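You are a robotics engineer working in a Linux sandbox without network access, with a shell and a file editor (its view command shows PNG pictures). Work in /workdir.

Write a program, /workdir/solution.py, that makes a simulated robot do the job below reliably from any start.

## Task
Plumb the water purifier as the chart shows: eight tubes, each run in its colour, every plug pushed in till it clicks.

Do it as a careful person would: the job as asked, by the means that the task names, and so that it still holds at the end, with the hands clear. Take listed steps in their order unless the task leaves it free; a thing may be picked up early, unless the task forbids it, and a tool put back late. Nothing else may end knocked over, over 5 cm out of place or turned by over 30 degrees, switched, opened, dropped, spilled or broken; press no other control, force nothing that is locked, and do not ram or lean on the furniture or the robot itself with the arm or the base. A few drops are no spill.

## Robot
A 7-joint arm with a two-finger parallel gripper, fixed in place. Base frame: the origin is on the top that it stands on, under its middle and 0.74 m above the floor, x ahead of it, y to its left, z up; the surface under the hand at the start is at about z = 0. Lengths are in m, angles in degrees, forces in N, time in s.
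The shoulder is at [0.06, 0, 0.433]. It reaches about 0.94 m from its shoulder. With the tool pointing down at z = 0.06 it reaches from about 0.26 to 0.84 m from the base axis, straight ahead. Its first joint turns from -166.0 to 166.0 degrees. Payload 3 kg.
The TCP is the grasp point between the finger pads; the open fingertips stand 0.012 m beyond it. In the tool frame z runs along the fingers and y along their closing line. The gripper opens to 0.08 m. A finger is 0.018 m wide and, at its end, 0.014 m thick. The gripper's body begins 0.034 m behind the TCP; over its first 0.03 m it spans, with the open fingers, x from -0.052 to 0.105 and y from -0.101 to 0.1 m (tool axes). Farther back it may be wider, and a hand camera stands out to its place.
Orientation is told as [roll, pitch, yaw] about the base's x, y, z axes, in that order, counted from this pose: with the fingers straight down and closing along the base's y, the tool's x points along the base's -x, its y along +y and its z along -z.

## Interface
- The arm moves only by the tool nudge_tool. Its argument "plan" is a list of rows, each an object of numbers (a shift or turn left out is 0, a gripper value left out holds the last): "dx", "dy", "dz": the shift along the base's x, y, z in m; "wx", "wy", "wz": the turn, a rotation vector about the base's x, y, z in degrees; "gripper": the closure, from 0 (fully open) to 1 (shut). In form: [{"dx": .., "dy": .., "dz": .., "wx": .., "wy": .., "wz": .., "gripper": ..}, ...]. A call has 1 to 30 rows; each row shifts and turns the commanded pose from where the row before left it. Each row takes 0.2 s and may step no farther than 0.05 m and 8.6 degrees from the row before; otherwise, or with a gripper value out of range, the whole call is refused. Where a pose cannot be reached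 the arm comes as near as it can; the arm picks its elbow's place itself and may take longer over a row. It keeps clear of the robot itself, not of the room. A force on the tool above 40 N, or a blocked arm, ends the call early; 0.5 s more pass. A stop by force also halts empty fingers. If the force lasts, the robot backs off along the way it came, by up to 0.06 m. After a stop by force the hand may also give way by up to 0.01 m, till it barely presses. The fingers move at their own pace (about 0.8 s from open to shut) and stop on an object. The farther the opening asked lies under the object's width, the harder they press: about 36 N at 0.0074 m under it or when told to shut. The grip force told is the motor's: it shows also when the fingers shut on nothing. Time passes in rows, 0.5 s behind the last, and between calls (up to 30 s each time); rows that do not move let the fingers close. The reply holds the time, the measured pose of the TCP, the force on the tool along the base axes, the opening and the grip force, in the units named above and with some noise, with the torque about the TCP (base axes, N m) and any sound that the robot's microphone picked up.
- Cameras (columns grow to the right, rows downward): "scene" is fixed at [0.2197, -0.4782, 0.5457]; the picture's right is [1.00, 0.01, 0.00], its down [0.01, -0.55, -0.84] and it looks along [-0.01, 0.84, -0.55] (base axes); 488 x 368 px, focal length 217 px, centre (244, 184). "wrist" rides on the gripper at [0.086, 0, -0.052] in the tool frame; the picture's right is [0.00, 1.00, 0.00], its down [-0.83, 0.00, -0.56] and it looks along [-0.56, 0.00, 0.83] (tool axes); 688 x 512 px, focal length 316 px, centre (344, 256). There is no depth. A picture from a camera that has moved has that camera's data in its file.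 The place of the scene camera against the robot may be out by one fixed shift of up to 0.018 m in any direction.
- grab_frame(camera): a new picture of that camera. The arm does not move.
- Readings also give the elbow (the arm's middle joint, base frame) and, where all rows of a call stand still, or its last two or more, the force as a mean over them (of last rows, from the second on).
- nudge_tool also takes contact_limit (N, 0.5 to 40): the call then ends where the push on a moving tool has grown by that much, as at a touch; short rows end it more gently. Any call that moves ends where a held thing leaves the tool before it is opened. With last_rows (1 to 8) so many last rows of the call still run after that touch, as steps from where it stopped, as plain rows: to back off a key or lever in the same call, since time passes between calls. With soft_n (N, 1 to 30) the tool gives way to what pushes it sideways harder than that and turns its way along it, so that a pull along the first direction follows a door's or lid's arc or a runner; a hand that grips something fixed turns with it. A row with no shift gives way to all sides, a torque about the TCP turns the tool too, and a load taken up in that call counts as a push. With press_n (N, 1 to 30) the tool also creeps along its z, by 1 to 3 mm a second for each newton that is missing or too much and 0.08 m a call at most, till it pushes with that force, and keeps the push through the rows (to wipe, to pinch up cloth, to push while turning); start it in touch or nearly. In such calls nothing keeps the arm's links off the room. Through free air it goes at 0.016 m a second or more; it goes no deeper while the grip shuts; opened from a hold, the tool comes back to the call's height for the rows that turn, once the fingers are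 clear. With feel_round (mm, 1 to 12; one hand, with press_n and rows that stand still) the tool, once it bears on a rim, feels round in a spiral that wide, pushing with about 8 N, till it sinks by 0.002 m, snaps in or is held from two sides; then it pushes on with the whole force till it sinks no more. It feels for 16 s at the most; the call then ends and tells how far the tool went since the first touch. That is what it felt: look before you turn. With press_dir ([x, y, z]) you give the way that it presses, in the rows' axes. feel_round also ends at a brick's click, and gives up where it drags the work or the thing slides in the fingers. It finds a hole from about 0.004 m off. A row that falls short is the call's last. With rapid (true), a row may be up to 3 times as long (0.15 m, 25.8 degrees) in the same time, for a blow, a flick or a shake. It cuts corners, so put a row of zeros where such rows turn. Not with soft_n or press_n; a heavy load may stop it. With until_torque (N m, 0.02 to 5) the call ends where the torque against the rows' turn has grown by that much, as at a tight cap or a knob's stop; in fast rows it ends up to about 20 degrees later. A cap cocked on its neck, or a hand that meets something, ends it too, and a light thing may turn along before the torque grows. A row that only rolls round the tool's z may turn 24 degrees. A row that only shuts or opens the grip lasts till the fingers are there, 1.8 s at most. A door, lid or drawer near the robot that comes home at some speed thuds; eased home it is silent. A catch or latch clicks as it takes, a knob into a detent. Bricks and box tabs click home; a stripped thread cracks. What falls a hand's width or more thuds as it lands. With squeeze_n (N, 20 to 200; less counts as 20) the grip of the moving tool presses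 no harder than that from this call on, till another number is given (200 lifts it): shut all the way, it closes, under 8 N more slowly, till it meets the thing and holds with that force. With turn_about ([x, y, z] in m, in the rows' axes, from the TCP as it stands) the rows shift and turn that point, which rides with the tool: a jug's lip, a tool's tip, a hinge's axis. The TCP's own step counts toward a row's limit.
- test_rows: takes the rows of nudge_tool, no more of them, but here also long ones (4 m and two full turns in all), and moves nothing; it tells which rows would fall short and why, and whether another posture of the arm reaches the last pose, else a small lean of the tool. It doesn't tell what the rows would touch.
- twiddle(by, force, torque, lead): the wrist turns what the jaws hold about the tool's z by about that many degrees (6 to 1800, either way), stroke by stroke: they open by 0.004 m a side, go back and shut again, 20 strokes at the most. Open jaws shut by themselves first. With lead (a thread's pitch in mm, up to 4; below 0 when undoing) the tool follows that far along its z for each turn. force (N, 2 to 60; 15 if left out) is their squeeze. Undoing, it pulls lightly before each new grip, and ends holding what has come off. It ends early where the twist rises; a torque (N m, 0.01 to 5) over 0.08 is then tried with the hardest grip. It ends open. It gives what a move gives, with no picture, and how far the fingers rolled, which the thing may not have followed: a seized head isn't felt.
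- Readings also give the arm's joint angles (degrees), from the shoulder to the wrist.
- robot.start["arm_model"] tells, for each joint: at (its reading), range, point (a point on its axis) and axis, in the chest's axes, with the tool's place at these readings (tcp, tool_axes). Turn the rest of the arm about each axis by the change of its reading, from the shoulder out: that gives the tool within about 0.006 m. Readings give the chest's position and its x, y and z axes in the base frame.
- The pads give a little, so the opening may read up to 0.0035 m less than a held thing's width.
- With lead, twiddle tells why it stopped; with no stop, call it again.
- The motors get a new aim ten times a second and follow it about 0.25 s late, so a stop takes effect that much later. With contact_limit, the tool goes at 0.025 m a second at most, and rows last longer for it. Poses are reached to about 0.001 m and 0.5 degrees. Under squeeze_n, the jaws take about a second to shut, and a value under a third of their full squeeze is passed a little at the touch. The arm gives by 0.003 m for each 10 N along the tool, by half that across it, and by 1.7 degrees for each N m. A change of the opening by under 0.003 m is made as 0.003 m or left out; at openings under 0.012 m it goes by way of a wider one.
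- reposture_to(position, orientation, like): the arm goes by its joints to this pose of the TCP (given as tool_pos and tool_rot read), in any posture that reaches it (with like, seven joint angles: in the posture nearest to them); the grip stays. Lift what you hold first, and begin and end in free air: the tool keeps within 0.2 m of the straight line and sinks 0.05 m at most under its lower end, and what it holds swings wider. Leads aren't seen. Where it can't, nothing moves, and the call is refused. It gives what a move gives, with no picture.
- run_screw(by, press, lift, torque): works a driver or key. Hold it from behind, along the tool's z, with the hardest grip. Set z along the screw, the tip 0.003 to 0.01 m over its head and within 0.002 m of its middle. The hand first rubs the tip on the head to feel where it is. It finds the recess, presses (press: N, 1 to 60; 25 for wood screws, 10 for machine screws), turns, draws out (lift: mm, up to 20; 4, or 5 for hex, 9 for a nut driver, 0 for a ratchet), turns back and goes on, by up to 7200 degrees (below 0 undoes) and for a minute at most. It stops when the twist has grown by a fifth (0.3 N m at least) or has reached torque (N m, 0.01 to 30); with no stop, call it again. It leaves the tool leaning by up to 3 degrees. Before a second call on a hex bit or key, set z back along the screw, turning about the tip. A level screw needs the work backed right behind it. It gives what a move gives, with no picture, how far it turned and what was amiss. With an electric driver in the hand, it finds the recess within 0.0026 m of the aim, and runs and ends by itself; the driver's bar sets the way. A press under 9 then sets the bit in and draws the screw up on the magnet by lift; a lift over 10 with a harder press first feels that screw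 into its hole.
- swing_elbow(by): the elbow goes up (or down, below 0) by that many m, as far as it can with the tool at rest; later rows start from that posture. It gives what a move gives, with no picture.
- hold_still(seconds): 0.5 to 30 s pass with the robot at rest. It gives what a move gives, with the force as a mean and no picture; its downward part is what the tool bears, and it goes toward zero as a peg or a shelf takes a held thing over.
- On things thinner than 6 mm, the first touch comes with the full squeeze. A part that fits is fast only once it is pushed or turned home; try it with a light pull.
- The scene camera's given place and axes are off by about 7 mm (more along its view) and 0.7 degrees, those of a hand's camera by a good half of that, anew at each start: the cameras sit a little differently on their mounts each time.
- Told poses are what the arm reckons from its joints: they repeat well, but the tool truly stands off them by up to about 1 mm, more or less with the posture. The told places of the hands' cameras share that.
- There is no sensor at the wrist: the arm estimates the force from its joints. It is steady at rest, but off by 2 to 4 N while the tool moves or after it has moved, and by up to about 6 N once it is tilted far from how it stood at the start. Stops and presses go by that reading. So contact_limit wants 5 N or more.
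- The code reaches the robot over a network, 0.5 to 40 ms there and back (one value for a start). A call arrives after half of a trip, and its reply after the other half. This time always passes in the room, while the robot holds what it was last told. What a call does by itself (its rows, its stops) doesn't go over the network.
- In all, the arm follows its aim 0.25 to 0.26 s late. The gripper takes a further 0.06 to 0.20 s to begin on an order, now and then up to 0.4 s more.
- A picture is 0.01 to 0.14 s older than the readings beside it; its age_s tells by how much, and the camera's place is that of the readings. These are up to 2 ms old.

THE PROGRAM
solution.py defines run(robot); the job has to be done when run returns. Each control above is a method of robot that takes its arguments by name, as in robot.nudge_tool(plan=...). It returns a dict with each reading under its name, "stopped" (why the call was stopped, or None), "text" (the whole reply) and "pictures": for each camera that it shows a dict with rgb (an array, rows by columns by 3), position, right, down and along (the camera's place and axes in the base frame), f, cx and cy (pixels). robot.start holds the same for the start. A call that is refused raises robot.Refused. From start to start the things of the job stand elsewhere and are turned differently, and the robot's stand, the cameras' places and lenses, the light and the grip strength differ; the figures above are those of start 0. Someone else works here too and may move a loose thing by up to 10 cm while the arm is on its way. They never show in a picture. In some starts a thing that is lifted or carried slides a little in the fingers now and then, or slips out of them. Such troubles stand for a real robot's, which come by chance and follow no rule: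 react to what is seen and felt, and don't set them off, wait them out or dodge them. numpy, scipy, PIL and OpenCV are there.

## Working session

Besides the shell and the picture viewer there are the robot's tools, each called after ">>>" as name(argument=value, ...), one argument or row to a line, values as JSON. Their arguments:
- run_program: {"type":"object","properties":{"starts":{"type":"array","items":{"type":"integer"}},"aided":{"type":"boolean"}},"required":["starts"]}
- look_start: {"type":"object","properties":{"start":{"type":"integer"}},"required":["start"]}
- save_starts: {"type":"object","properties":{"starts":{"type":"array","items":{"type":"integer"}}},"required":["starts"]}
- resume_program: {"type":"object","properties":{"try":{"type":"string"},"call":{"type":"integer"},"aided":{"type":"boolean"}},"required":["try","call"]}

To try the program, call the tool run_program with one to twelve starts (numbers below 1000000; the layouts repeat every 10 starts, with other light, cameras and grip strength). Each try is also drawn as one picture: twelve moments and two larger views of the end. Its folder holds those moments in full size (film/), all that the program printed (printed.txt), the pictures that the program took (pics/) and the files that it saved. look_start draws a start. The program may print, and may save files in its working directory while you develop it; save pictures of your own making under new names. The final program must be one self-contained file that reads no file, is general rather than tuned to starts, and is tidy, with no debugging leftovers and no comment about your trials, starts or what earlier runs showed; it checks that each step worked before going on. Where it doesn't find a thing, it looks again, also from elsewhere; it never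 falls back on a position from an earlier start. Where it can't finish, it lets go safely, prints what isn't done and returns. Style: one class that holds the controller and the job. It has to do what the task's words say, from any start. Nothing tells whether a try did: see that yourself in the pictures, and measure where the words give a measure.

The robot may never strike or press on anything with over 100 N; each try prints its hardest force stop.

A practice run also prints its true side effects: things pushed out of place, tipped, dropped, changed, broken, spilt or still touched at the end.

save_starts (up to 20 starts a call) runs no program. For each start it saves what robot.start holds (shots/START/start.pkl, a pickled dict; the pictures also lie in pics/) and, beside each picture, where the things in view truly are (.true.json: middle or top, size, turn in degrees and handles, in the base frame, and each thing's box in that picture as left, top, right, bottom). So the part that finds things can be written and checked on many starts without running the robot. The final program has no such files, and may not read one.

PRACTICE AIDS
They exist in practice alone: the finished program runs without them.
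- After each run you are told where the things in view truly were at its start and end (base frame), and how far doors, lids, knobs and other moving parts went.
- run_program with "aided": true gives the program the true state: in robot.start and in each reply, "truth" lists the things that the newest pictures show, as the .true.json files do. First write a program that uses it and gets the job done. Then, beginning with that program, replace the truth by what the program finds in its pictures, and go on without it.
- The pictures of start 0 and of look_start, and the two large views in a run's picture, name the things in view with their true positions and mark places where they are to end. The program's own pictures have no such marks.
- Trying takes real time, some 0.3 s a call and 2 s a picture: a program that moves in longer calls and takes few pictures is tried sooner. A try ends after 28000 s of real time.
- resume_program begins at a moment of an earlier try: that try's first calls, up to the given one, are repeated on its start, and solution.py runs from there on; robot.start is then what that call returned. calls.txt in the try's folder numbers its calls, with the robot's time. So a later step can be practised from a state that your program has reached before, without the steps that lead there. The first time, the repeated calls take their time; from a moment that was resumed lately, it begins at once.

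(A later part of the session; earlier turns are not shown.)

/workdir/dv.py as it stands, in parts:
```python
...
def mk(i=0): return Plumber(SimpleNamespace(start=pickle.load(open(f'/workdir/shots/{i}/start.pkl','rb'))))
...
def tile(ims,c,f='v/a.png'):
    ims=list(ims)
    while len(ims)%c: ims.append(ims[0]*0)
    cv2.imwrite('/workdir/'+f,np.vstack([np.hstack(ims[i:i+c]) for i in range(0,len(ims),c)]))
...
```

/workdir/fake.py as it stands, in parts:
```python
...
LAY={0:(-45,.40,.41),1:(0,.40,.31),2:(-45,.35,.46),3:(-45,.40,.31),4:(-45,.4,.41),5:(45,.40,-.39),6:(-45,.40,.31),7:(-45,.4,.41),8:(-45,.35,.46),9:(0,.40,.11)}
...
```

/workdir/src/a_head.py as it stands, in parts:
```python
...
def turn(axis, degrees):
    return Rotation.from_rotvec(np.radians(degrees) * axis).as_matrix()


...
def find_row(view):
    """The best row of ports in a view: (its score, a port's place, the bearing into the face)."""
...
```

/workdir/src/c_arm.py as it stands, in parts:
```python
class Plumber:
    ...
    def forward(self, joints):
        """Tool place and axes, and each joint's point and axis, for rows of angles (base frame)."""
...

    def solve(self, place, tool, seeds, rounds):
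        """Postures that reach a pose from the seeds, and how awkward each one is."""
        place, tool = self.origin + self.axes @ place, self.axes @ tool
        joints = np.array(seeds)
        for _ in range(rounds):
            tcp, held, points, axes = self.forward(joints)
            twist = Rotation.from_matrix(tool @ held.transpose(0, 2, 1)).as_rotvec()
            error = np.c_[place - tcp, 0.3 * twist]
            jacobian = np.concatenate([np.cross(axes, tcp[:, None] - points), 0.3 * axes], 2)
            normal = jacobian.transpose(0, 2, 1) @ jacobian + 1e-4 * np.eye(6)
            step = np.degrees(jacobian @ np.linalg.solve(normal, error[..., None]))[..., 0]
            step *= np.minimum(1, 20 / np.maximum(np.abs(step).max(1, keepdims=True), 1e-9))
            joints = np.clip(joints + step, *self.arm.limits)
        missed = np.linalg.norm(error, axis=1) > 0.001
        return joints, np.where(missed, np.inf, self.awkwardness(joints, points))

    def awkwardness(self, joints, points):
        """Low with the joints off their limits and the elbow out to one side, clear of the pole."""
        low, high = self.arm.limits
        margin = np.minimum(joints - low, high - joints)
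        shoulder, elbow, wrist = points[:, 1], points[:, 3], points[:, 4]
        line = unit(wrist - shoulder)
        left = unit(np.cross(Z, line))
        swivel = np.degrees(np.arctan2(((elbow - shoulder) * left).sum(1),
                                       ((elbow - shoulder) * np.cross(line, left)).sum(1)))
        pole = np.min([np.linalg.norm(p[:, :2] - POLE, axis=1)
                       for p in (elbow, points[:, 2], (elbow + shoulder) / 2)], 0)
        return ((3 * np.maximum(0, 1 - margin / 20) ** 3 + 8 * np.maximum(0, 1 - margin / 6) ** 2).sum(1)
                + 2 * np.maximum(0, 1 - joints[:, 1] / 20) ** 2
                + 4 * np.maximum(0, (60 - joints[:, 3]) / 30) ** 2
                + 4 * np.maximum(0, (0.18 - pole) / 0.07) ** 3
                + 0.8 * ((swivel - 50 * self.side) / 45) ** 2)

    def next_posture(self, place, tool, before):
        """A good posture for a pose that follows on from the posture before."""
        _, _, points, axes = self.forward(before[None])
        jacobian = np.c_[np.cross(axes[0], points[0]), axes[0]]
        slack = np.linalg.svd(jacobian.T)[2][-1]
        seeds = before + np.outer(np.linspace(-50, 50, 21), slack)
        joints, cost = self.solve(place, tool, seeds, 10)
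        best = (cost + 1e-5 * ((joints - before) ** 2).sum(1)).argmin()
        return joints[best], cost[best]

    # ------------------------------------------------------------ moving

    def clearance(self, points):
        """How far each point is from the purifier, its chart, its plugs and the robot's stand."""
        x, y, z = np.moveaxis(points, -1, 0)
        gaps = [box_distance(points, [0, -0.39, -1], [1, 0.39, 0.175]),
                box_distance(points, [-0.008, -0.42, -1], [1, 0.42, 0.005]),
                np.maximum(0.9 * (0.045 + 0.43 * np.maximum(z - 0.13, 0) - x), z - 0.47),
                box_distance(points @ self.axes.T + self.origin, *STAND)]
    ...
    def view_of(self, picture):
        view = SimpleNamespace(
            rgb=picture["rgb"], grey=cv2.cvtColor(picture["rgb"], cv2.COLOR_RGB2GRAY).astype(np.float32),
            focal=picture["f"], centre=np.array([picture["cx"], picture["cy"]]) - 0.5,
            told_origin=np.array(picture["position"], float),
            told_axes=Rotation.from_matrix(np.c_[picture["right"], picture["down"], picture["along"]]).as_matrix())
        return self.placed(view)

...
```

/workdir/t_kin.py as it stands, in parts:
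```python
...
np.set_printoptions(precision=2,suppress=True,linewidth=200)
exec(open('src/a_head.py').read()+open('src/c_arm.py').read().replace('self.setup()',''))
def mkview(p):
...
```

```bash
cd /workdir; python3 - <<'E'
s=open('src/c_arm.py').read()
a=s.index('    def solve('); b=s.index('    def awkwardness')
s=s[:a]+'''    def solve(self, place, tools, seeds, rounds):
        """Postures that reach a pose from the seeds, how awkward each is, and the way its elbow can swing."""
        place, tools = self.origin + self.axes @ place, self.axes @ tools
        joints = np.array(seeds)
        for _ in range(rounds):
            tcp, held, points, axes = self.forward(joints)
            error = np.c_[place - tcp, 0.15 * np.cross(held, tools, axis=-2).sum(-1)]
            jacobian = np.concatenate([np.cross(axes, tcp[:, None] - points), 0.3 * axes], 2)
            normal = jacobian.transpose(0, 2, 1) @ jacobian + 1e-4 * np.eye(6)
            step = np.degrees(jacobian @ np.linalg.solve(normal, error[..., None]))[..., 0]
            step *= np.minimum(1, 20 / np.maximum(np.abs(step).max(1, keepdims=True), 1e-9))
            joints = np.clip(joints + step, *self.arm.limits)
        missed = np.linalg.norm(error, axis=1) > 0.001
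        return joints, np.where(missed, np.inf, self.awkwardness(joints, points)), np.linalg.svd(jacobian)[0][..., -1]

'''+s[b:]
s=s.replace("                + 4 * np.maximum(0, (60 - joints[:, 3]) / 30) ** 2\n","                + 4 * np.maximum(0, (60 - joints[:, 3]) / 30) ** 2 + np.maximum(0, (joints[:, 3] - 158) / 7) ** 2\n")
a=s.index('    def next_posture'); b=s.index('    # ------------------------------------------------------------ moving')
s=s[:a]+'''    def extend(self, nodes, place, tools, seeds, parents, leans, weight):
        """Add to the nodes the postures reached from the seeds, keeping the cheapest of those that are alike."""
        joints, awkward, swings = self.solve(place, tools[leans], seeds, 6)
        change = joints - [parent.joints for parent in parents]
        costs = weight * (awkward + 0.25 * leans) + 0.0004 * (change ** 2).sum(1) + [parent.cost for parent in parents]
        added = []
        for k in np.argsort(costs):
            key = (leans[k], *np.round(joints[k, [0, 4, 6]] / 14))
            if awkward[k] < 9 and np.abs(change[k]).max() < 45 and (key not in nodes or costs[k] < nodes[key].cost):
                nodes[key] = SimpleNamespace(place=place, tool=tools[leans[k]], joints=joints[k], swing=swings[k],
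                                             lean=leans[k], cost=costs[k], awkward=awkward[k], parent=parents[k],
                                             corner=False)
                added.append(nodes[key])
        return added

    def postures_at(self, place, tools, before, swings, weight):
        """The ways to reach a place, with one of the tool's leans, from the postures before."""
        nodes = {}
        moves = [(node, lean) for node in before for lean in range(len(tools)) if abs(lean - node.lean) <= 1]
        if moves:
            parents, leans = zip(*moves)
            added = self.extend(nodes, place, tools, [node.joints for node in parents], parents, np.array(leans), weight)
            while added and swings:
                seeds = [node.joints + step * node.swing for step in (-20, 20) for node in added]
                gains = np.array([node.lean for node in added * 2])
                added = self.extend(nodes, place, tools, seeds, added * 2, gains, weight)
                swings -= 1
        return sorted(nodes.values(), key=lambda node: node.cost)[:120]

'''+s[b:]
open('src/c_arm.py','w').write(s)
E
cat > t8.py <<'E'
from dv import *
from fake import LAY
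for d in sorted(glob.glob('shots/*'),key=lambda d:int(d[6:])%10):
    i=int(d[6:]); P=mk(i); r=find_row(P.view_of(P.robot.start['pictures']['wrist'])); y,dd,c=LAY[i%10]
    print(i,round(r[0],2),None if r[1] is None else (((r[1]@turn(Z,y))[0]-dd).round(3).item(),round(r[2]-y)),end=' | ')
E
python3 t8.py
```

```text
30 2.59 (0.009, 0) | 0 2.51 (-0.005, 0) | 41 2.14 (0.0, 0) | 31 2.88 (0.001, 0) | 1 3.36 (-0.002, 0) | 2 0.76 (-0.011, 0) | 52 0.91 (-0.001, 0) | 32 3.1 (0.001, 0) | 3 2.62 (0.003, 0) | 33 0 None | 43 0 None | 4 2.27 (0.007, 0) | 34 0 None | 5 2.18 (-0.008, 0) | 35 2.2 (0.001, 0) | 55 0 None | 45 3.19 (-0.006, 0) | 46 2.17 (-0.001, 0) | 6 0.27 (-0.001, 0) | 36 0 None | 7 2.1 (-0.0, 0) | 37 0 None | 8 2.84 (-0.004, -1) | 38 3.12 (-0.009, 0) | 69 2.32 (0.002, 0) | 39 0.17 (0.003, 0) | 9 2.09 (-0.001, 0) | 29 0 None | 49 0.53 (0.002, 0) | 59 0 None | 
```

```bash
cd /workdir; cat > t8.py <<'E'
from dv import *
from fake import LAY
ims=[]
for i in (33,43,34,55,36,37,29,59):
    P=mk(i); v=P.view_of(P.robot.start['pictures']['wrist']); y,dd,c=LAY[i%10]; A=turn(Z,y)
    print(i,P.place,P.robot.start['tool_rot'],(v.origin@A-[dd,c,0]).round(2),v.focal)
    ims.append(cv2.resize(np.ascontiguousarray(v.rgb[::-1,::-1,::-1]),None,fx=.7,fy=.7,interpolation=cv2.INTER_AREA))
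tile(ims,4)
E
python3 t8.py
```

```text
33 [ 0.38  -0.192  0.39 ] [-0.1, 0.1, 0.2] [-0.06 -0.24  0.44] 316.3
43 [ 0.424 -0.234  0.325] [0.0, 0.2, 0.1] [ 0.   -0.24  0.38] 316.3
34 [ 0.426 -0.233  0.359] [0.0, 0.0, 0.1] [ 0.   -0.34  0.41] 316.3
55 [0.468 0.308 0.345] [0.0, 0.0, 0.0] [0.09 0.34 0.4 ] 316.3
36 [ 0.41  -0.244  0.383] [-0.1, 0.0, 0.0] [ 0.   -0.25  0.43] 316.3
37 [ 0.508 -0.056  0.308] [0.0, 0.0, 0.0] [-0.06 -0.15  0.36] 316.3
29 [0.524 0.099 0.392] [0.0, 0.0, 0.0] [ 0.04 -0.01  0.44] 316.3
59 [0.468 0.307 0.326] [0.0, 0.0, 0.0] [-0.02  0.2   0.38] 316.3
```

View /workdir/v/a.png

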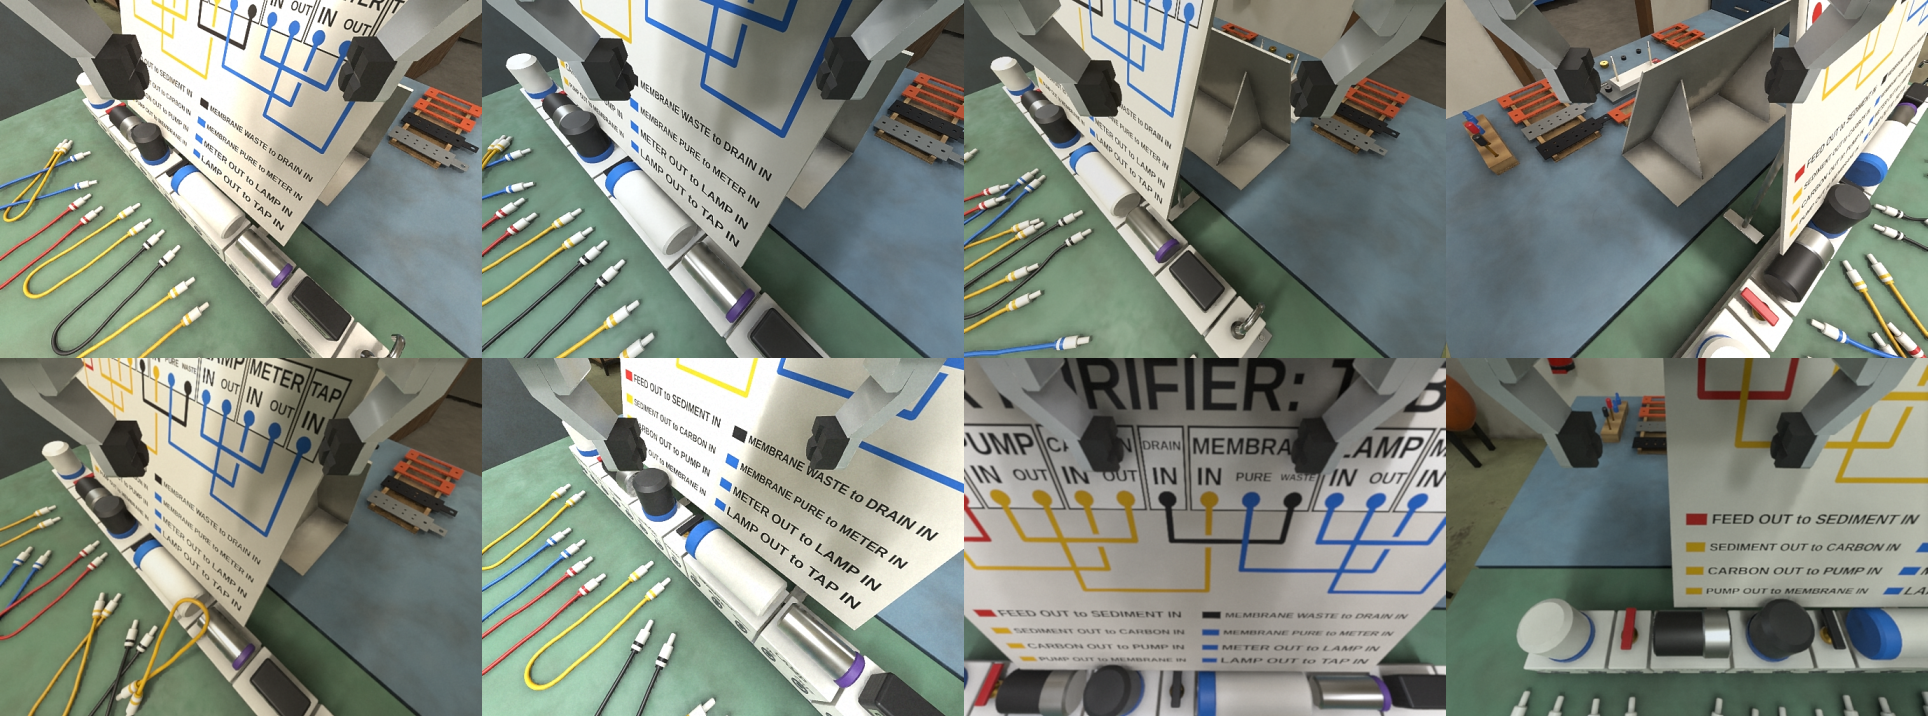

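```bash
cd /workdir; ls; ls src; wc -l src/*; cat mk.sh; cat src/a_head.py
```

```text
dv.py
fake.py
kin.py
kin2.py
lib0.py
lib1.py
mk.sh
mont.py
old
pics
plotk.py
pm.py
ports.py
runs
shots
solution.py
src
start0
t1.py
t2.py
t3.py
t4.py
t5.py
t6.py
t7.py
t8.py
t_kin.py
t_kin2.py
t_kin3.py
t_kin4.py
t_rows.py
tr.py
tri.py
v
a_head.py
b_see.py
c_arm.py
d_survey.py
e_plan.py
f_work.py
z_dev.py
z_exp.py
  212 src/a_head.py
  378 src/b_see.py
  372 src/c_arm.py
   60 src/d_survey.py
  104 src/e_plan.py
  198 src/f_work.py
   38 src/z_dev.py
   16 src/z_exp.py
 1378 total
#!/bin/bash
cd /workdir; (cat src/[a-m]_*.py src/z_dev.py; echo "STEPS = ${1:-30}") > solution.py; python3 -c "import ast;ast.parse(open('solution.py').read())" && python3 -m pyflakes solution.py 2>/dev/null | head; wc -l solution.py
"""Plumb the water purifier: run eight tubes between its sixteen push-in ports.

Once the purifier is found, all places are in its frame: the origin is on the table
under the middle of the port face, x goes into the face, y to the left and z up.
"""
from itertools import combinations, product
from types import SimpleNamespace

import cv2
import numpy as np
from scipy.ndimage import map_coordinates
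from scipy.optimize import least_squares
from scipy.spatial.distance import cdist
from scipy.spatial.transform import Rotation

PORTS = ["SEDIMENT IN", "SEDIMENT OUT", "FEED OUT", "PUMP IN", "PUMP OUT", "CARBON IN",
         "CARBON OUT", "DRAIN IN", "MEMBRANE IN", "PURE", "WASTE", "LAMP IN", "LAMP OUT",
         "METER IN", "METER OUT", "TAP IN"]
CHART = [("red", 2, 0), ("yellow", 1, 5), ("yellow", 6, 3), ("yellow", 4, 8),
         ("black", 10, 7), ("blue", 9, 13), ("blue", 14, 11), ("blue", 12, 15)]
COLOURS = ("red", "yellow", "black", "blue")
PITCH, PORT_HEIGHT, RING = 0.048, 0.040, 0.0116
TIP, SHOULDER, COLLET = 0.022, 0.006, 0.026
TUBE_STEPS, TUBE_STEP = 42, 0.009

X, Y, Z = np.eye(3)
DOWN = np.diag([-1.0, 1.0, -1.0])
POLE = np.array([-0.16, 0.15])
STAND = np.array([[-0.21, -0.135, 0.064], [0.152, 0.195, 0.102]])
CAMERA = np.array([0.086, 0.0, -0.052])
SIGHT = np.array([-0.56, 0.0, 0.83])
OPEN, TILT, HOVER, CARRY = 0.08, 22, 0.05, 0.10
SHOWING = np.array([-0.012, 0, -0.003])
GOOD_GRIP = np.array([0.018, 0, -0.008, 0, 0])


class Trouble(Exception):
    """A step did not work out."""


# ---------------------------------------------------------------- geometry

def unit(v):
    return v / np.maximum(np.linalg.norm(v, axis=-1, keepdims=True), 1e-12)


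def turn(axis, degrees):
    return Rotation.from_rotvec(np.radians(degrees) * axis).as_matrix()


def aim(yaw, tilt):
    """Tool axes with the hand facing along yaw and the fingers tilted forward by tilt."""
    return turn(Z, yaw) @ turn(Y, -tilt) @ DOWN


def rotation_between(start, end):
    """Rotation vector, in degrees, that takes one set of axes to another."""
    return np.degrees(Rotation.from_matrix(end @ start.T).as_rotvec())


def bearing(v):
    return np.degrees(np.arctan2(v[..., 1], v[..., 0]))


def wrapped(degrees):
    return (degrees + 180) % 360 - 180


def port_place(index):
    return np.multiply.outer((7.5 - np.asarray(index)) * PITCH, Y) + PORT_HEIGHT * Z


def grid(xs, ys, zs):
    return np.array(list(product(xs, ys, zs)), float)


def box_distance(points, low, high):
    """Distance of points from an upright box, below zero inside it."""
    beyond = np.maximum(np.subtract(low, points), np.subtract(points, high))
    return np.linalg.norm(np.maximum(beyond, 0), axis=-1) + np.minimum(beyond.max(-1), 0)


def finger_points(opening):
    """Points on the outline of both fingers, in the tool frame."""
    sides = opening / 2 + np.array([0.0, 0.007, 0.014])
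    return grid([-0.009, 0, 0.009], np.r_[sides, -sides], [0.012, -0.004, -0.02])


def body_points():
    """Points on the outline of the gripper's body, its bracket and its camera, in the tool frame."""
    across = np.linspace(-0.101, 0.101, 21)
    return np.vstack([grid([-0.021, 0, 0.021], across, [-0.034]),
                      grid([-0.03, 0.03], across[::4], [-0.065, -0.11]),
                      grid([-0.052], [-0.03, 0, 0.03], [-0.057, -0.11]),
                      grid([-0.05, 0.05], [-0.05, 0.05], [-0.15, -0.25]),
                      grid([0.076, 0.104], [-0.014, 0.014], [-0.044, -0.062]),
                      grid([0.089], [-0.014, 0.014], [-0.034])])


# ---------------------------------------------------------------- pictures

def project(view, points):
    seen = (points - view.origin) @ view.axes
    return seen[..., :2] / np.maximum(seen[..., 2:], 1e-3) * view.focal + view.centre


def rays(view, pixels):
    flat = (pixels - view.centre) / view.focal
    return np.concatenate([flat, np.ones_like(flat[..., :1])], -1) @ view.axes.T


def at_height(view, pixels, z):
    ray = rays(view, pixels)
    return view.origin + ray * (z - view.origin[2]) / np.minimum(ray[..., 2:], -1e-3)


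def sample(view, image, points, outside=np.nan):
    """Values of a one-channel image at the places where the points are seen."""
    pixels = project(view, points)
    return map_coordinates(image, [pixels[..., 1], pixels[..., 0]], order=1, cval=outside)


def ring_likeness(view, centres, along):
    """Correlation with a port's ring pattern at each centre, on a face running along `along`."""
    radii = np.array([0.001, 0.0025, 0.0062, 0.0089, 0.0102, 0.0132, 0.0145])
    shade = np.repeat([0.1, 0.1, 0.9, 0.4, 0.4, 1.0, 1.0], 12)
    angles = np.arange(12) * np.pi / 6
    spokes = np.outer(np.cos(angles), along) + np.outer(np.sin(angles), Z)
    seen = sample(view, view.grey, centres[:, None] + (radii[:, None, None] * spokes).reshape(-1, 3))
    return np.nan_to_num(unit(seen - seen.mean(1, keepdims=True)) @ unit(shade - shade.mean()))


def find_row(view):
    """The best row of ports in a view: (its score, a port's place, the bearing into the face)."""
    dark = cv2.GaussianBlur(view.grey, (0, 0), 3.0) - cv2.GaussianBlur(view.grey, (0, 0), 1.0)
    rows, cols = np.nonzero((dark == cv2.dilate(dark, np.ones((5, 5)))) & (dark > 6))
    spots = at_height(view, np.c_[cols, rows].astype(float), PORT_HEIGHT)
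    spots = spots[np.linalg.norm(spots - view.origin, axis=1) < 0.7]
    best = 0, None, None
    if len(spots) < 3:
        return best
    likeness = np.max([ring_likeness(view, spots, turn(Z, a) @ Y) for a in range(-90, 90, 15)], 0)
    spots = spots[likeness > 0.7]
    for a, b in combinations(spots, 2):
        if abs(np.linalg.norm(b - a) / PITCH - 1) > 0.1:
            continue
        origin, step = a, b - a
        for reach in (2, 5, 16):
            index = np.round((spots - origin) @ step / (step @ step))
            near = np.linalg.norm(spots - origin - np.outer(index, step), axis=1) < 0.005
            near &= np.abs(index) <= reach
            if len(set(index[near])) < 3:
                break
            step, origin = np.polyfit(index[near], spots[near], 1)
        else:
            score = np.maximum(0, ring_likeness(view, spots[near], unit(step)) - 0.7).sum()
            if score > best[0]:
                inward = np.cross(step, Z)
                inward *= np.sign(inward @ (origin - view.origin))
                best = score, origin + step * np.round(np.median(index[near])), float(bearing(inward))
    return best


def ring_edges(view, centre, reach=0.002):
    """Spokes of a ring on the face, and how far outside its radius the rim is seen on each."""
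    angles = np.arange(48) * np.pi / 24
    spokes = np.outer(np.cos(angles), Y) + np.outer(np.sin(angles), Z)
    offsets = np.linspace(-reach, reach, 33)
    seen = sample(view, view.grey, centre + (RING + offsets)[:, None] * spokes[:, None])
    rise = np.gradient(cv2.GaussianBlur(np.log(seen + 10), (0, 0), sigmaX=2, sigmaY=1e-3), axis=1)
    peak, good = subsample_peak(rise)
    good &= np.nan_to_num(seen[:, -4:].mean(1)) > 1.25 * np.nan_to_num(seen[:, :4].mean(1))
    return spokes[good], np.interp(peak[good], np.arange(33), offsets)


def subsample_peak(profiles):
    """Place of each row's highest value, between samples, and whether it is a true peak."""
    good = np.isfinite(profiles).all(1)
    profiles = np.nan_to_num(profiles)
    top = profiles.argmax(1)
    good &= (top > 0) & (top < profiles.shape[1] - 1)
    top = np.clip(top, 1, profiles.shape[1] - 2)
    left, mid, right = (profiles[np.arange(len(top)), top + k] for k in (-1, 0, 1))
    return top + 0.5 * (left - right) / np.minimum(left - 2 * mid + right, -1e-9), good


def robust_fit(design, values, scale):
    """Linear fit that disregards outliers: the solution and its residuals."""
    weights = np.ones(len(values))
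    for width in (4, 2, 1, 1, 1, 1):
        solution = np.linalg.lstsq(design * weights[:, None], values * weights, rcond=None)[0]
        residuals = values - design @ solution
        weights = 1 / (1 + (residuals / (scale * width)) ** 2)
    return solution, residuals


def find_ring(view, expected, reach):
    """Middle of the open port within reach of the expected place on the face, or None."""
    steps = np.arange(-reach, reach + 1e-6, 0.001)
    trials = expected + np.array([(0, y, z) for y, z in product(steps, steps)])
    likeness = ring_likeness(view, trials, Y)
    if likeness.max() < 0.8:
        return None
    centre = trials[likeness.argmax()]
    for _ in range(2):
        spokes, offsets = ring_edges(view, centre)
        if len(spokes) < 36:
            return None
        shift, residuals = robust_fit(np.c_[spokes[:, 1:], np.ones(len(spokes))], offsets, 0.0004)
        centre = centre + [0, shift[0], shift[1]]
    return centre if np.median(np.abs(residuals)) < 0.0006 else None
```

```bash
cd /workdir; cat src/c_arm.py
```

```text
class Plumber:
    """Holds the robot's controls and does the job."""

    def __init__(self, robot):
        self.robot = robot
        self.last = robot.start
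        self.origin, self.axes = np.zeros(3), np.eye(3)
        self.mount = np.zeros(6)
        self.side = 1
        self.random = np.random.default_rng(0)
        model = robot.start["arm_model"]
        chest, chest_axes = np.array(robot.start["chest position"]), np.array(robot.start["chest axes"])
        self.arm = SimpleNamespace(
            at=np.array(model["at"]), limits=np.array(model["range"]).T,
            points=np.array(model["point"]) @ chest_axes + chest,
            axes=unit(np.array(model["axis"]) @ chest_axes),
            tcp=np.array(model["tcp"]) @ chest_axes + chest,
            tool=(np.array(model["tool_axes"]) @ chest_axes).T)
        self.plugged = set()
        self.setbacks = []
        self.table_colour = None

    # ------------------------------------------------------------ readings

    @property
    def place(self):
        return (np.array(self.last["tool_pos"]) - self.origin) @ self.axes

    @property
    def tool(self):
        return self.axes.T @ Rotation.from_euler("xyz", self.last["tool_rot"], degrees=True).as_matrix() @ DOWN

    @property
    def hand(self):
        """Axes that ride with the tool and are level when it has its usual tilt."""
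        return self.tool @ aim(0, TILT).T

    @property
    def joints(self):
        return np.array(self.last["joint angles"], float)

    @property
    def force(self):
        return np.array(self.last["force"]) @ self.axes

    # ------------------------------------------------------------ kinematics

    def forward(self, joints):
        """Tool place and axes, and each joint's point and axis, for rows of angles (base frame)."""
        arm, count = self.arm, len(joints)
        angles = np.radians(joints - arm.at)[..., None, None]
        spin, shift = np.tile(np.eye(3), (count, 1, 1)), np.zeros((count, 3))
        points, axes = np.zeros((2, count, 7, 3))
        for i in range(7):
            points[:, i], axes[:, i] = spin @ arm.points[i] + shift, spin @ arm.axes[i]
            cross = np.cross(np.eye(3), arm.axes[i])
            spin = spin @ (np.eye(3) + np.sin(angles[:, i]) * cross + (1 - np.cos(angles[:, i])) * (cross @ cross))
            shift = points[:, i] - spin @ arm.points[i]
        return spin @ arm.tcp + shift, spin @ arm.tool, points, axes

    def solve(self, place, tools, seeds, rounds):
        """Postures that reach a pose from the seeds, how awkward each is, and the way its elbow can swing."""
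        place, tools = self.origin + self.axes @ place, self.axes @ tools
        joints = np.array(seeds)
        for _ in range(rounds):
            tcp, held, points, axes = self.forward(joints)
            error = np.c_[place - tcp, 0.15 * np.cross(held, tools, axis=-2).sum(-1)]
            jacobian = np.concatenate([np.cross(axes, tcp[:, None] - points), 0.3 * axes], 2)
            normal = jacobian.transpose(0, 2, 1) @ jacobian + 1e-4 * np.eye(6)
            step = np.degrees(jacobian @ np.linalg.solve(normal, error[..., None]))[..., 0]
            step *= np.minimum(1, 20 / np.maximum(np.abs(step).max(1, keepdims=True), 1e-9))
            joints = np.clip(joints + step, *self.arm.limits)
        missed = np.linalg.norm(error, axis=1) > 0.001
        return joints, np.where(missed, np.inf, self.awkwardness(joints, points)), np.linalg.svd(jacobian)[0][..., -1]

    def awkwardness(self, joints, points):
        """Low with the joints off their limits and the elbow out to one side, clear of the pole."""
        low, high = self.arm.limits
        margin = np.minimum(joints - low, high - joints)
        shoulder, elbow, wrist = points[:, 1], points[:, 3], points[:, 4]
        line = unit(wrist - shoulder)
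        left = unit(np.cross(Z, line))
        swivel = np.degrees(np.arctan2(((elbow - shoulder) * left).sum(1),
                                       ((elbow - shoulder) * np.cross(line, left)).sum(1)))
        pole = np.min([np.linalg.norm(p[:, :2] - POLE, axis=1)
                       for p in (elbow, points[:, 2], (elbow + shoulder) / 2)], 0)
        return ((3 * np.maximum(0, 1 - margin / 20) ** 3 + 8 * np.maximum(0, 1 - margin / 6) ** 2).sum(1)
                + 2 * np.maximum(0, 1 - joints[:, 1] / 20) ** 2
                + 4 * np.maximum(0, (60 - joints[:, 3]) / 30) ** 2 + np.maximum(0, (joints[:, 3] - 158) / 7) ** 2
                + 4 * np.maximum(0, (0.18 - pole) / 0.07) ** 3
                + 0.8 * ((swivel - 50 * self.side) / 45) ** 2)

    def extend(self, nodes, place, tools, seeds, parents, leans, weight):
        """Add to the nodes the postures reached from the seeds, keeping the cheapest of those that are alike."""
        joints, awkward, swings = self.solve(place, tools[leans], seeds, 6)
        change = joints - [parent.joints for parent in parents]
        costs = weight * (awkward + 0.25 * leans) + 0.0004 * (change ** 2).sum(1) + [parent.cost for parent in parents]
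        added = []
        for k in np.argsort(costs):
            key = (leans[k], *np.round(joints[k, [0, 4, 6]] / 14))
            if awkward[k] < 9 and np.abs(change[k]).max() < 45 and (key not in nodes or costs[k] < nodes[key].cost):
                nodes[key] = SimpleNamespace(place=place, tool=tools[leans[k]], joints=joints[k], swing=swings[k],
                                             lean=leans[k], cost=costs[k], awkward=awkward[k], parent=parents[k],
                                             corner=False)
                added.append(nodes[key])
        return added

    def postures_at(self, place, tools, before, swings, weight):
        """The ways to reach a place, with one of the tool's leans, from the postures before."""
        nodes = {}
        moves = [(node, lean) for node in before for lean in range(len(tools)) if abs(lean - node.lean) <= 1]
        if moves:
            parents, leans = zip(*moves)
            added = self.extend(nodes, place, tools, [node.joints for node in parents], parents, np.array(leans), weight)
            while added and swings:
                seeds = [node.joints + step * node.swing for step in (-20, 20) for node in added]
                gains = np.array([node.lean for node in added * 2])
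                added = self.extend(nodes, place, tools, seeds, added * 2, gains, weight)
                swings -= 1
        return sorted(nodes.values(), key=lambda node: node.cost)[:120]

    # ------------------------------------------------------------ moving

    def clearance(self, points):
        """How far each point is from the purifier, its chart, its plugs and the robot's stand."""
        x, y, z = np.moveaxis(points, -1, 0)
        gaps = [box_distance(points, [0, -0.39, -1], [1, 0.39, 0.175]),
                box_distance(points, [-0.008, -0.42, -1], [1, 0.42, 0.005]),
                np.maximum(0.9 * (0.045 + 0.43 * np.maximum(z - 0.13, 0) - x), z - 0.47),
                box_distance(points @ self.axes.T + self.origin, *STAND)]
        for _, port_y, port_z in map(port_place, self.plugged):
            gaps.append(np.sqrt(np.minimum(x + 0.026, 0) ** 2 + (y - port_y) ** 2 + (z - port_z) ** 2) - 0.0075)
        return np.min(gaps, 0)

    def hand_clearance(self, place, tool, opening):
        return self.clearance(place + np.vstack([finger_points(opening), body_points()]) @ tool.T).min()

    def nudge(self, shift=(0, 0, 0), spin=(0, 0, 0), opening=None, step=0.04, rest=0, **options):
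        """Shift and turn the tool in a straight line, in rows no longer than step."""
        count = int(max(1, np.ceil(np.linalg.norm(shift) / step), np.ceil(np.linalg.norm(spin) / 8)))
        values = np.r_[self.axes @ shift, self.axes @ spin] / count
        row = dict(zip(("dx", "dy", "dz", "wx", "wy", "wz"), values.tolist()))
        if opening is not None:
            row["gripper"] = max(0.0, 1 - opening / OPEN)
        rows = [row] * count + [{"dx": 0.0}] * rest
        for first in range(0, len(rows), 30):
            self.last = self.robot.nudge_tool(plan=rows[first:first + 30], **options)
            if self.last["stopped"]:
                break
        return self.last["stopped"]

    def slide_to(self, place, tool=None, **options):
        spin = np.zeros(3) if tool is None else rotation_between(self.tool, tool)
        return self.nudge(place - self.place, spin, **options)

    def settle(self, place, tool, within=0.0004):
        """Bring the tool to a nearby pose as exactly as the arm's friction lets it."""
        self.slide_to(place, tool, step=0.01)
        for _ in range(4):
            if np.abs(place - self.place).max() > within:
                self.nudge(0.7 * (place - self.place))

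    def set_fingers(self, opening):
        self.nudge(opening=opening)

    def route(self, poses, start=None):
        """Steps along straight lines through the poses, or None if they are out of reach.

        Before the last pose the hand tilts back wherever the arm would be cramped.
        """
        place, tool, joints = start or (self.place, self.tool, self.joints)
        steps = []
        for number, (goal, goal_tool) in enumerate(poses, 1):
            spin = rotation_between(tool, goal_tool)
            count = int(max(1, np.ceil(np.linalg.norm(goal - place) / 0.07), np.ceil(np.linalg.norm(spin) / 12)))
            for k in range(1, count + 1):
                here, held = place + (goal - place) * k / count, turn(spin, k / count) @ tool
                choices = []
                for back in (0,) if (number, k) == (len(poses), count) else (0, 8, 16, 24, 32):
                    eased = held @ turn(Y, back)
                    if back and self.hand_clearance(here, eased, OPEN) < 0.01:
                        break
                    posture, cost = self.next_posture(here, eased, joints)
                    choices.append((cost + 0.02 * back, eased, posture))
                    if cost < 1.5:
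                        break
                cost, held, joints = min(choices, key=lambda choice: choice[0])
                if cost > 6:
                    return None
                steps.append((here, held, joints, k == count))
            place, tool = goal, goal_tool
        return steps

    def strays(self, joints):
        """How far the hand leaves its straight way when the joints run evenly to a posture."""
        places, tools, _, _ = self.forward(np.linspace(self.joints, joints, 5))
        marks = places[:, None] + np.array([[0, 0, 0], [0, 0.1, -0.03], [0, -0.1, -0.03]]) @ tools.transpose(0, 2, 1)
        return np.linalg.norm(marks - np.linspace(marks[0], marks[-1], 5), axis=-1).max()

    def follow(self, steps):
        """Go along a route in as few joint moves as keep close to it."""
        while steps:
            count = next(k for k, step in enumerate(steps, 1) if step[3])
            while count > 1 and self.strays(steps[count - 1][2]) > 0.018:
                count -= 1
            self.swing_to(*steps[count - 1][:3])
            steps = steps[count:]

    def carry(self, steps):
        """Go along a route slowly with something in the hand, stopping if it catches."""
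        for place, tool, joints, _ in steps:
            stopped = self.slide_to(place, tool, contact_limit=12)
            if self.last["grip_width"] < 0.002:
                raise Trouble("it slipped out of the fingers")
            if stopped:
                raise Trouble(f"carrying was stopped ({stopped})")
            if np.abs(self.joints - joints).max() > 12:
                self.reposture(place, tool, joints)

    def swing_to(self, place, tool, joints, splits=3):
        if splits and self.strays(joints) > 0.018:
            half = (self.place + place) / 2, turn(rotation_between(self.tool, tool), 0.5) @ self.tool
            postures, cost = self.solve(*half, [(self.joints + joints) / 2], 20)
            if np.isfinite(cost[0]):
                self.swing_to(*half, postures[0], splits - 1)
                return self.swing_to(place, tool, joints, splits - 1)
        if not self.reposture(place, tool, joints):
            self.slide_to(place, tool)
        if self.last["stopped"]:
            raise Trouble(f"a move was stopped ({self.last['stopped']})")
        if np.linalg.norm(self.place - place) > 0.015:
            raise Trouble("a move fell short")

    def reposture(self, place, tool, joints):
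        angles = Rotation.from_matrix(self.axes @ tool @ DOWN).as_euler("xyz", degrees=True)
        try:
            self.last = self.robot.reposture_to(position=(self.origin + self.axes @ place).tolist(),
                                                orientation=angles.tolist(), like=joints.tolist())
        except self.robot.Refused:
            return False
        return True

    def way_to(self, place, tool, height=0.12, start=None):
        """A route that rises to a height, keeps off the purifier and comes down on a pose."""
        def above(point, held):
            point = np.array([point[0], point[1], max(point[2], height)])
            while self.hand_clearance(point, held, OPEN) < 0.025 and point[0] > -0.16:
                point[0] -= 0.01
            return point

        here, held = (start or (self.place, self.tool))[:2]
        poses = [(above(here, held), held), (above(place, tool), tool)]
        poses = [pose for pose, end in zip(poses, (here, place)) if np.linalg.norm(pose[0] - end) > 0.005]
        steps = self.route(poses + [(place, tool)], start)
        if steps and min(self.hand_clearance(step[0], step[1], OPEN / 2) for step in steps) > 0.003:
            return steps
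        return None

    def travel(self, place, tool, height=0.12):
        """Go to a pose; False, with nothing moved, if there is no way there."""
        steps = self.way_to(place, tool, height)
        if steps:
            self.follow(steps)
        return bool(steps)

    # ------------------------------------------------------------ finding the purifier

    def view_of(self, picture):
        view = SimpleNamespace(
            rgb=picture["rgb"], grey=cv2.cvtColor(picture["rgb"], cv2.COLOR_RGB2GRAY).astype(np.float32),
            focal=picture["f"], centre=np.array([picture["cx"], picture["cy"]]) - 0.5,
            told_origin=np.array(picture["position"], float),
            told_axes=Rotation.from_matrix(np.c_[picture["right"], picture["down"], picture["along"]]).as_matrix())
        return self.placed(view)

    def placed(self, view):
        """The view with its camera where the calibration says that it truly is."""
        view.origin = (view.told_origin + view.told_axes @ self.mount[3:] - self.origin) @ self.axes
        view.axes = self.axes.T @ view.told_axes @ Rotation.from_rotvec(self.mount[:3]).as_matrix()
        return view

    def look(self):
        return self.view_of(self.robot.grab_frame(camera="wrist")["pictures"]["wrist"])

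    def spot_purifier(self):
        """Set the frame on some port of the row, looking round until the row is seen."""
        best = find_row(self.view_of(self.robot.start["pictures"]["wrist"]))
        azimuth = bearing(self.place)
        for side, yaw in ((0, 0), (0, -45), (0, 45), (-35, 0), (35, 0), (-35, -45), (35, 45)):
            if best[0] > 0.8:
                break
            self.slide_to(turn(Z, bearing(self.place)) @ [0.44, 0, max(self.place[2], 0.33)])
            heading = np.clip(azimuth + side, -60, 60)
            self.slide_to(turn(Z, heading) @ [0.44, 0, 0.33], aim(heading + yaw, -5))
            best = max(best, find_row(self.look()), key=lambda row: row[0])
        if best[0] < 0.4:
            raise Trouble("the purifier was not found")
        self.origin, self.axes = best[1] * [1, 1, 0], turn(Z, best[2])

    def take_side(self):
        """Reach out in free air and swing the elbow to the side away from the row's near end."""
        self.side = -1 if bearing(self.axes[:, 0]) > 20 else 1
        ahead, aside, _ = self.origin @ self.axes
        lateral = np.copysign(np.sqrt(0.64 ** 2 - (ahead - 0.14) ** 2), self.place[1] + aside)
        place = np.array([-0.14, lateral - aside, 0.30])
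        self.slide_to(place, aim(0, 0))
        steps = self.route([(place, aim(0, -5)), (place, aim(0, -10))])
        if not steps:
            raise Trouble("the arm found no way to its working posture")
        self.follow(steps)

    def calibrate(self):
        """Find all sixteen ports, and from them the purifier's frame and the camera's true mount."""
        sightings = []

        def study(index, yaw, tilt, distance, roll=0):
            for back in (0, 8, 16):
                tool = turn(X, roll) @ aim(yaw, tilt - back)
                place = port_place(index + 7.5) - tool @ (CAMERA + distance * SIGHT)
                if self.hand_clearance(place, tool, OPEN) > 0.02 and self.travel(place, tool):
                    break
            else:
                return
            view = self.look()
            for k in range(index - 7, index + 8):
                centre = find_ring(view, port_place(k + 7.5), 0.006 if len(sightings) > 25 else 0.012)
                if centre is not None:
                    sightings.append((view, k, project(view, centre)))
            self.adjust(sightings)

        def span():
            return min(k for _, k, _ in sightings), max(k for _, k, _ in sightings)

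        for index in (0, 2, -2):
            study(index, 0, 0, 0.26)
            if len(sightings) > 2:
                break
        else:
            raise Trouble("the ports were not found")
        for distance, yaw in ((0.26, 15), (0.22, 30), (0.3, 0)):
            study(span()[0] + 2, -yaw, -5, distance)
            study(span()[1] - 2, yaw, -5, distance)
            if span()[1] - span()[0] == 15:
                break
        else:
            raise Trouble("the row of ports was not seen from end to end")
        first, last = span()
        middle = min(range(first + 3, last - 2), key=lambda k: abs(
            np.linalg.norm(self.origin + self.axes @ port_place(k + 7.5)) - 0.62))
        for yaw, tilt, distance, roll in ((0, -25, 0.28, 0), (35, 5, 0.22, 0), (-35, 5, 0.22, 0),
                                          (0, 25, 0.2, 15), (0, 25, 0.2, -15)):
            study(middle, yaw, tilt, distance, roll)
        self.origin = self.origin + self.axes @ (-(first + 7.5) * PITCH * Y)

    def adjust(self, sightings):
        """Fit the frame and the camera's mount to all sightings of ports so far."""
        origin, axes = self.origin, self.axes
        spread = np.r_[[0.007] * 3, [0.004] * 3, 0.0003]
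        views = {id(view): view for view, _, _ in sightings}.values()

        def misfit(values):
            self.mount, self.origin = values[:6], origin + values[6:9]
            self.axes = turn(Z, np.degrees(values[9])) @ axes
            for view in views:
                self.placed(view)
            errors = [project(view, port_place(k + 7.5)) - pixel for view, k, pixel in sightings]
            return np.r_[np.ravel(errors), 0.5 * np.r_[self.mount, self.origin[2]] / spread]

        fit = least_squares(misfit, np.r_[self.mount, np.zeros(4)], loss="soft_l1", f_scale=0.5, x_scale=0.001)
        misfit(fit.x)
```

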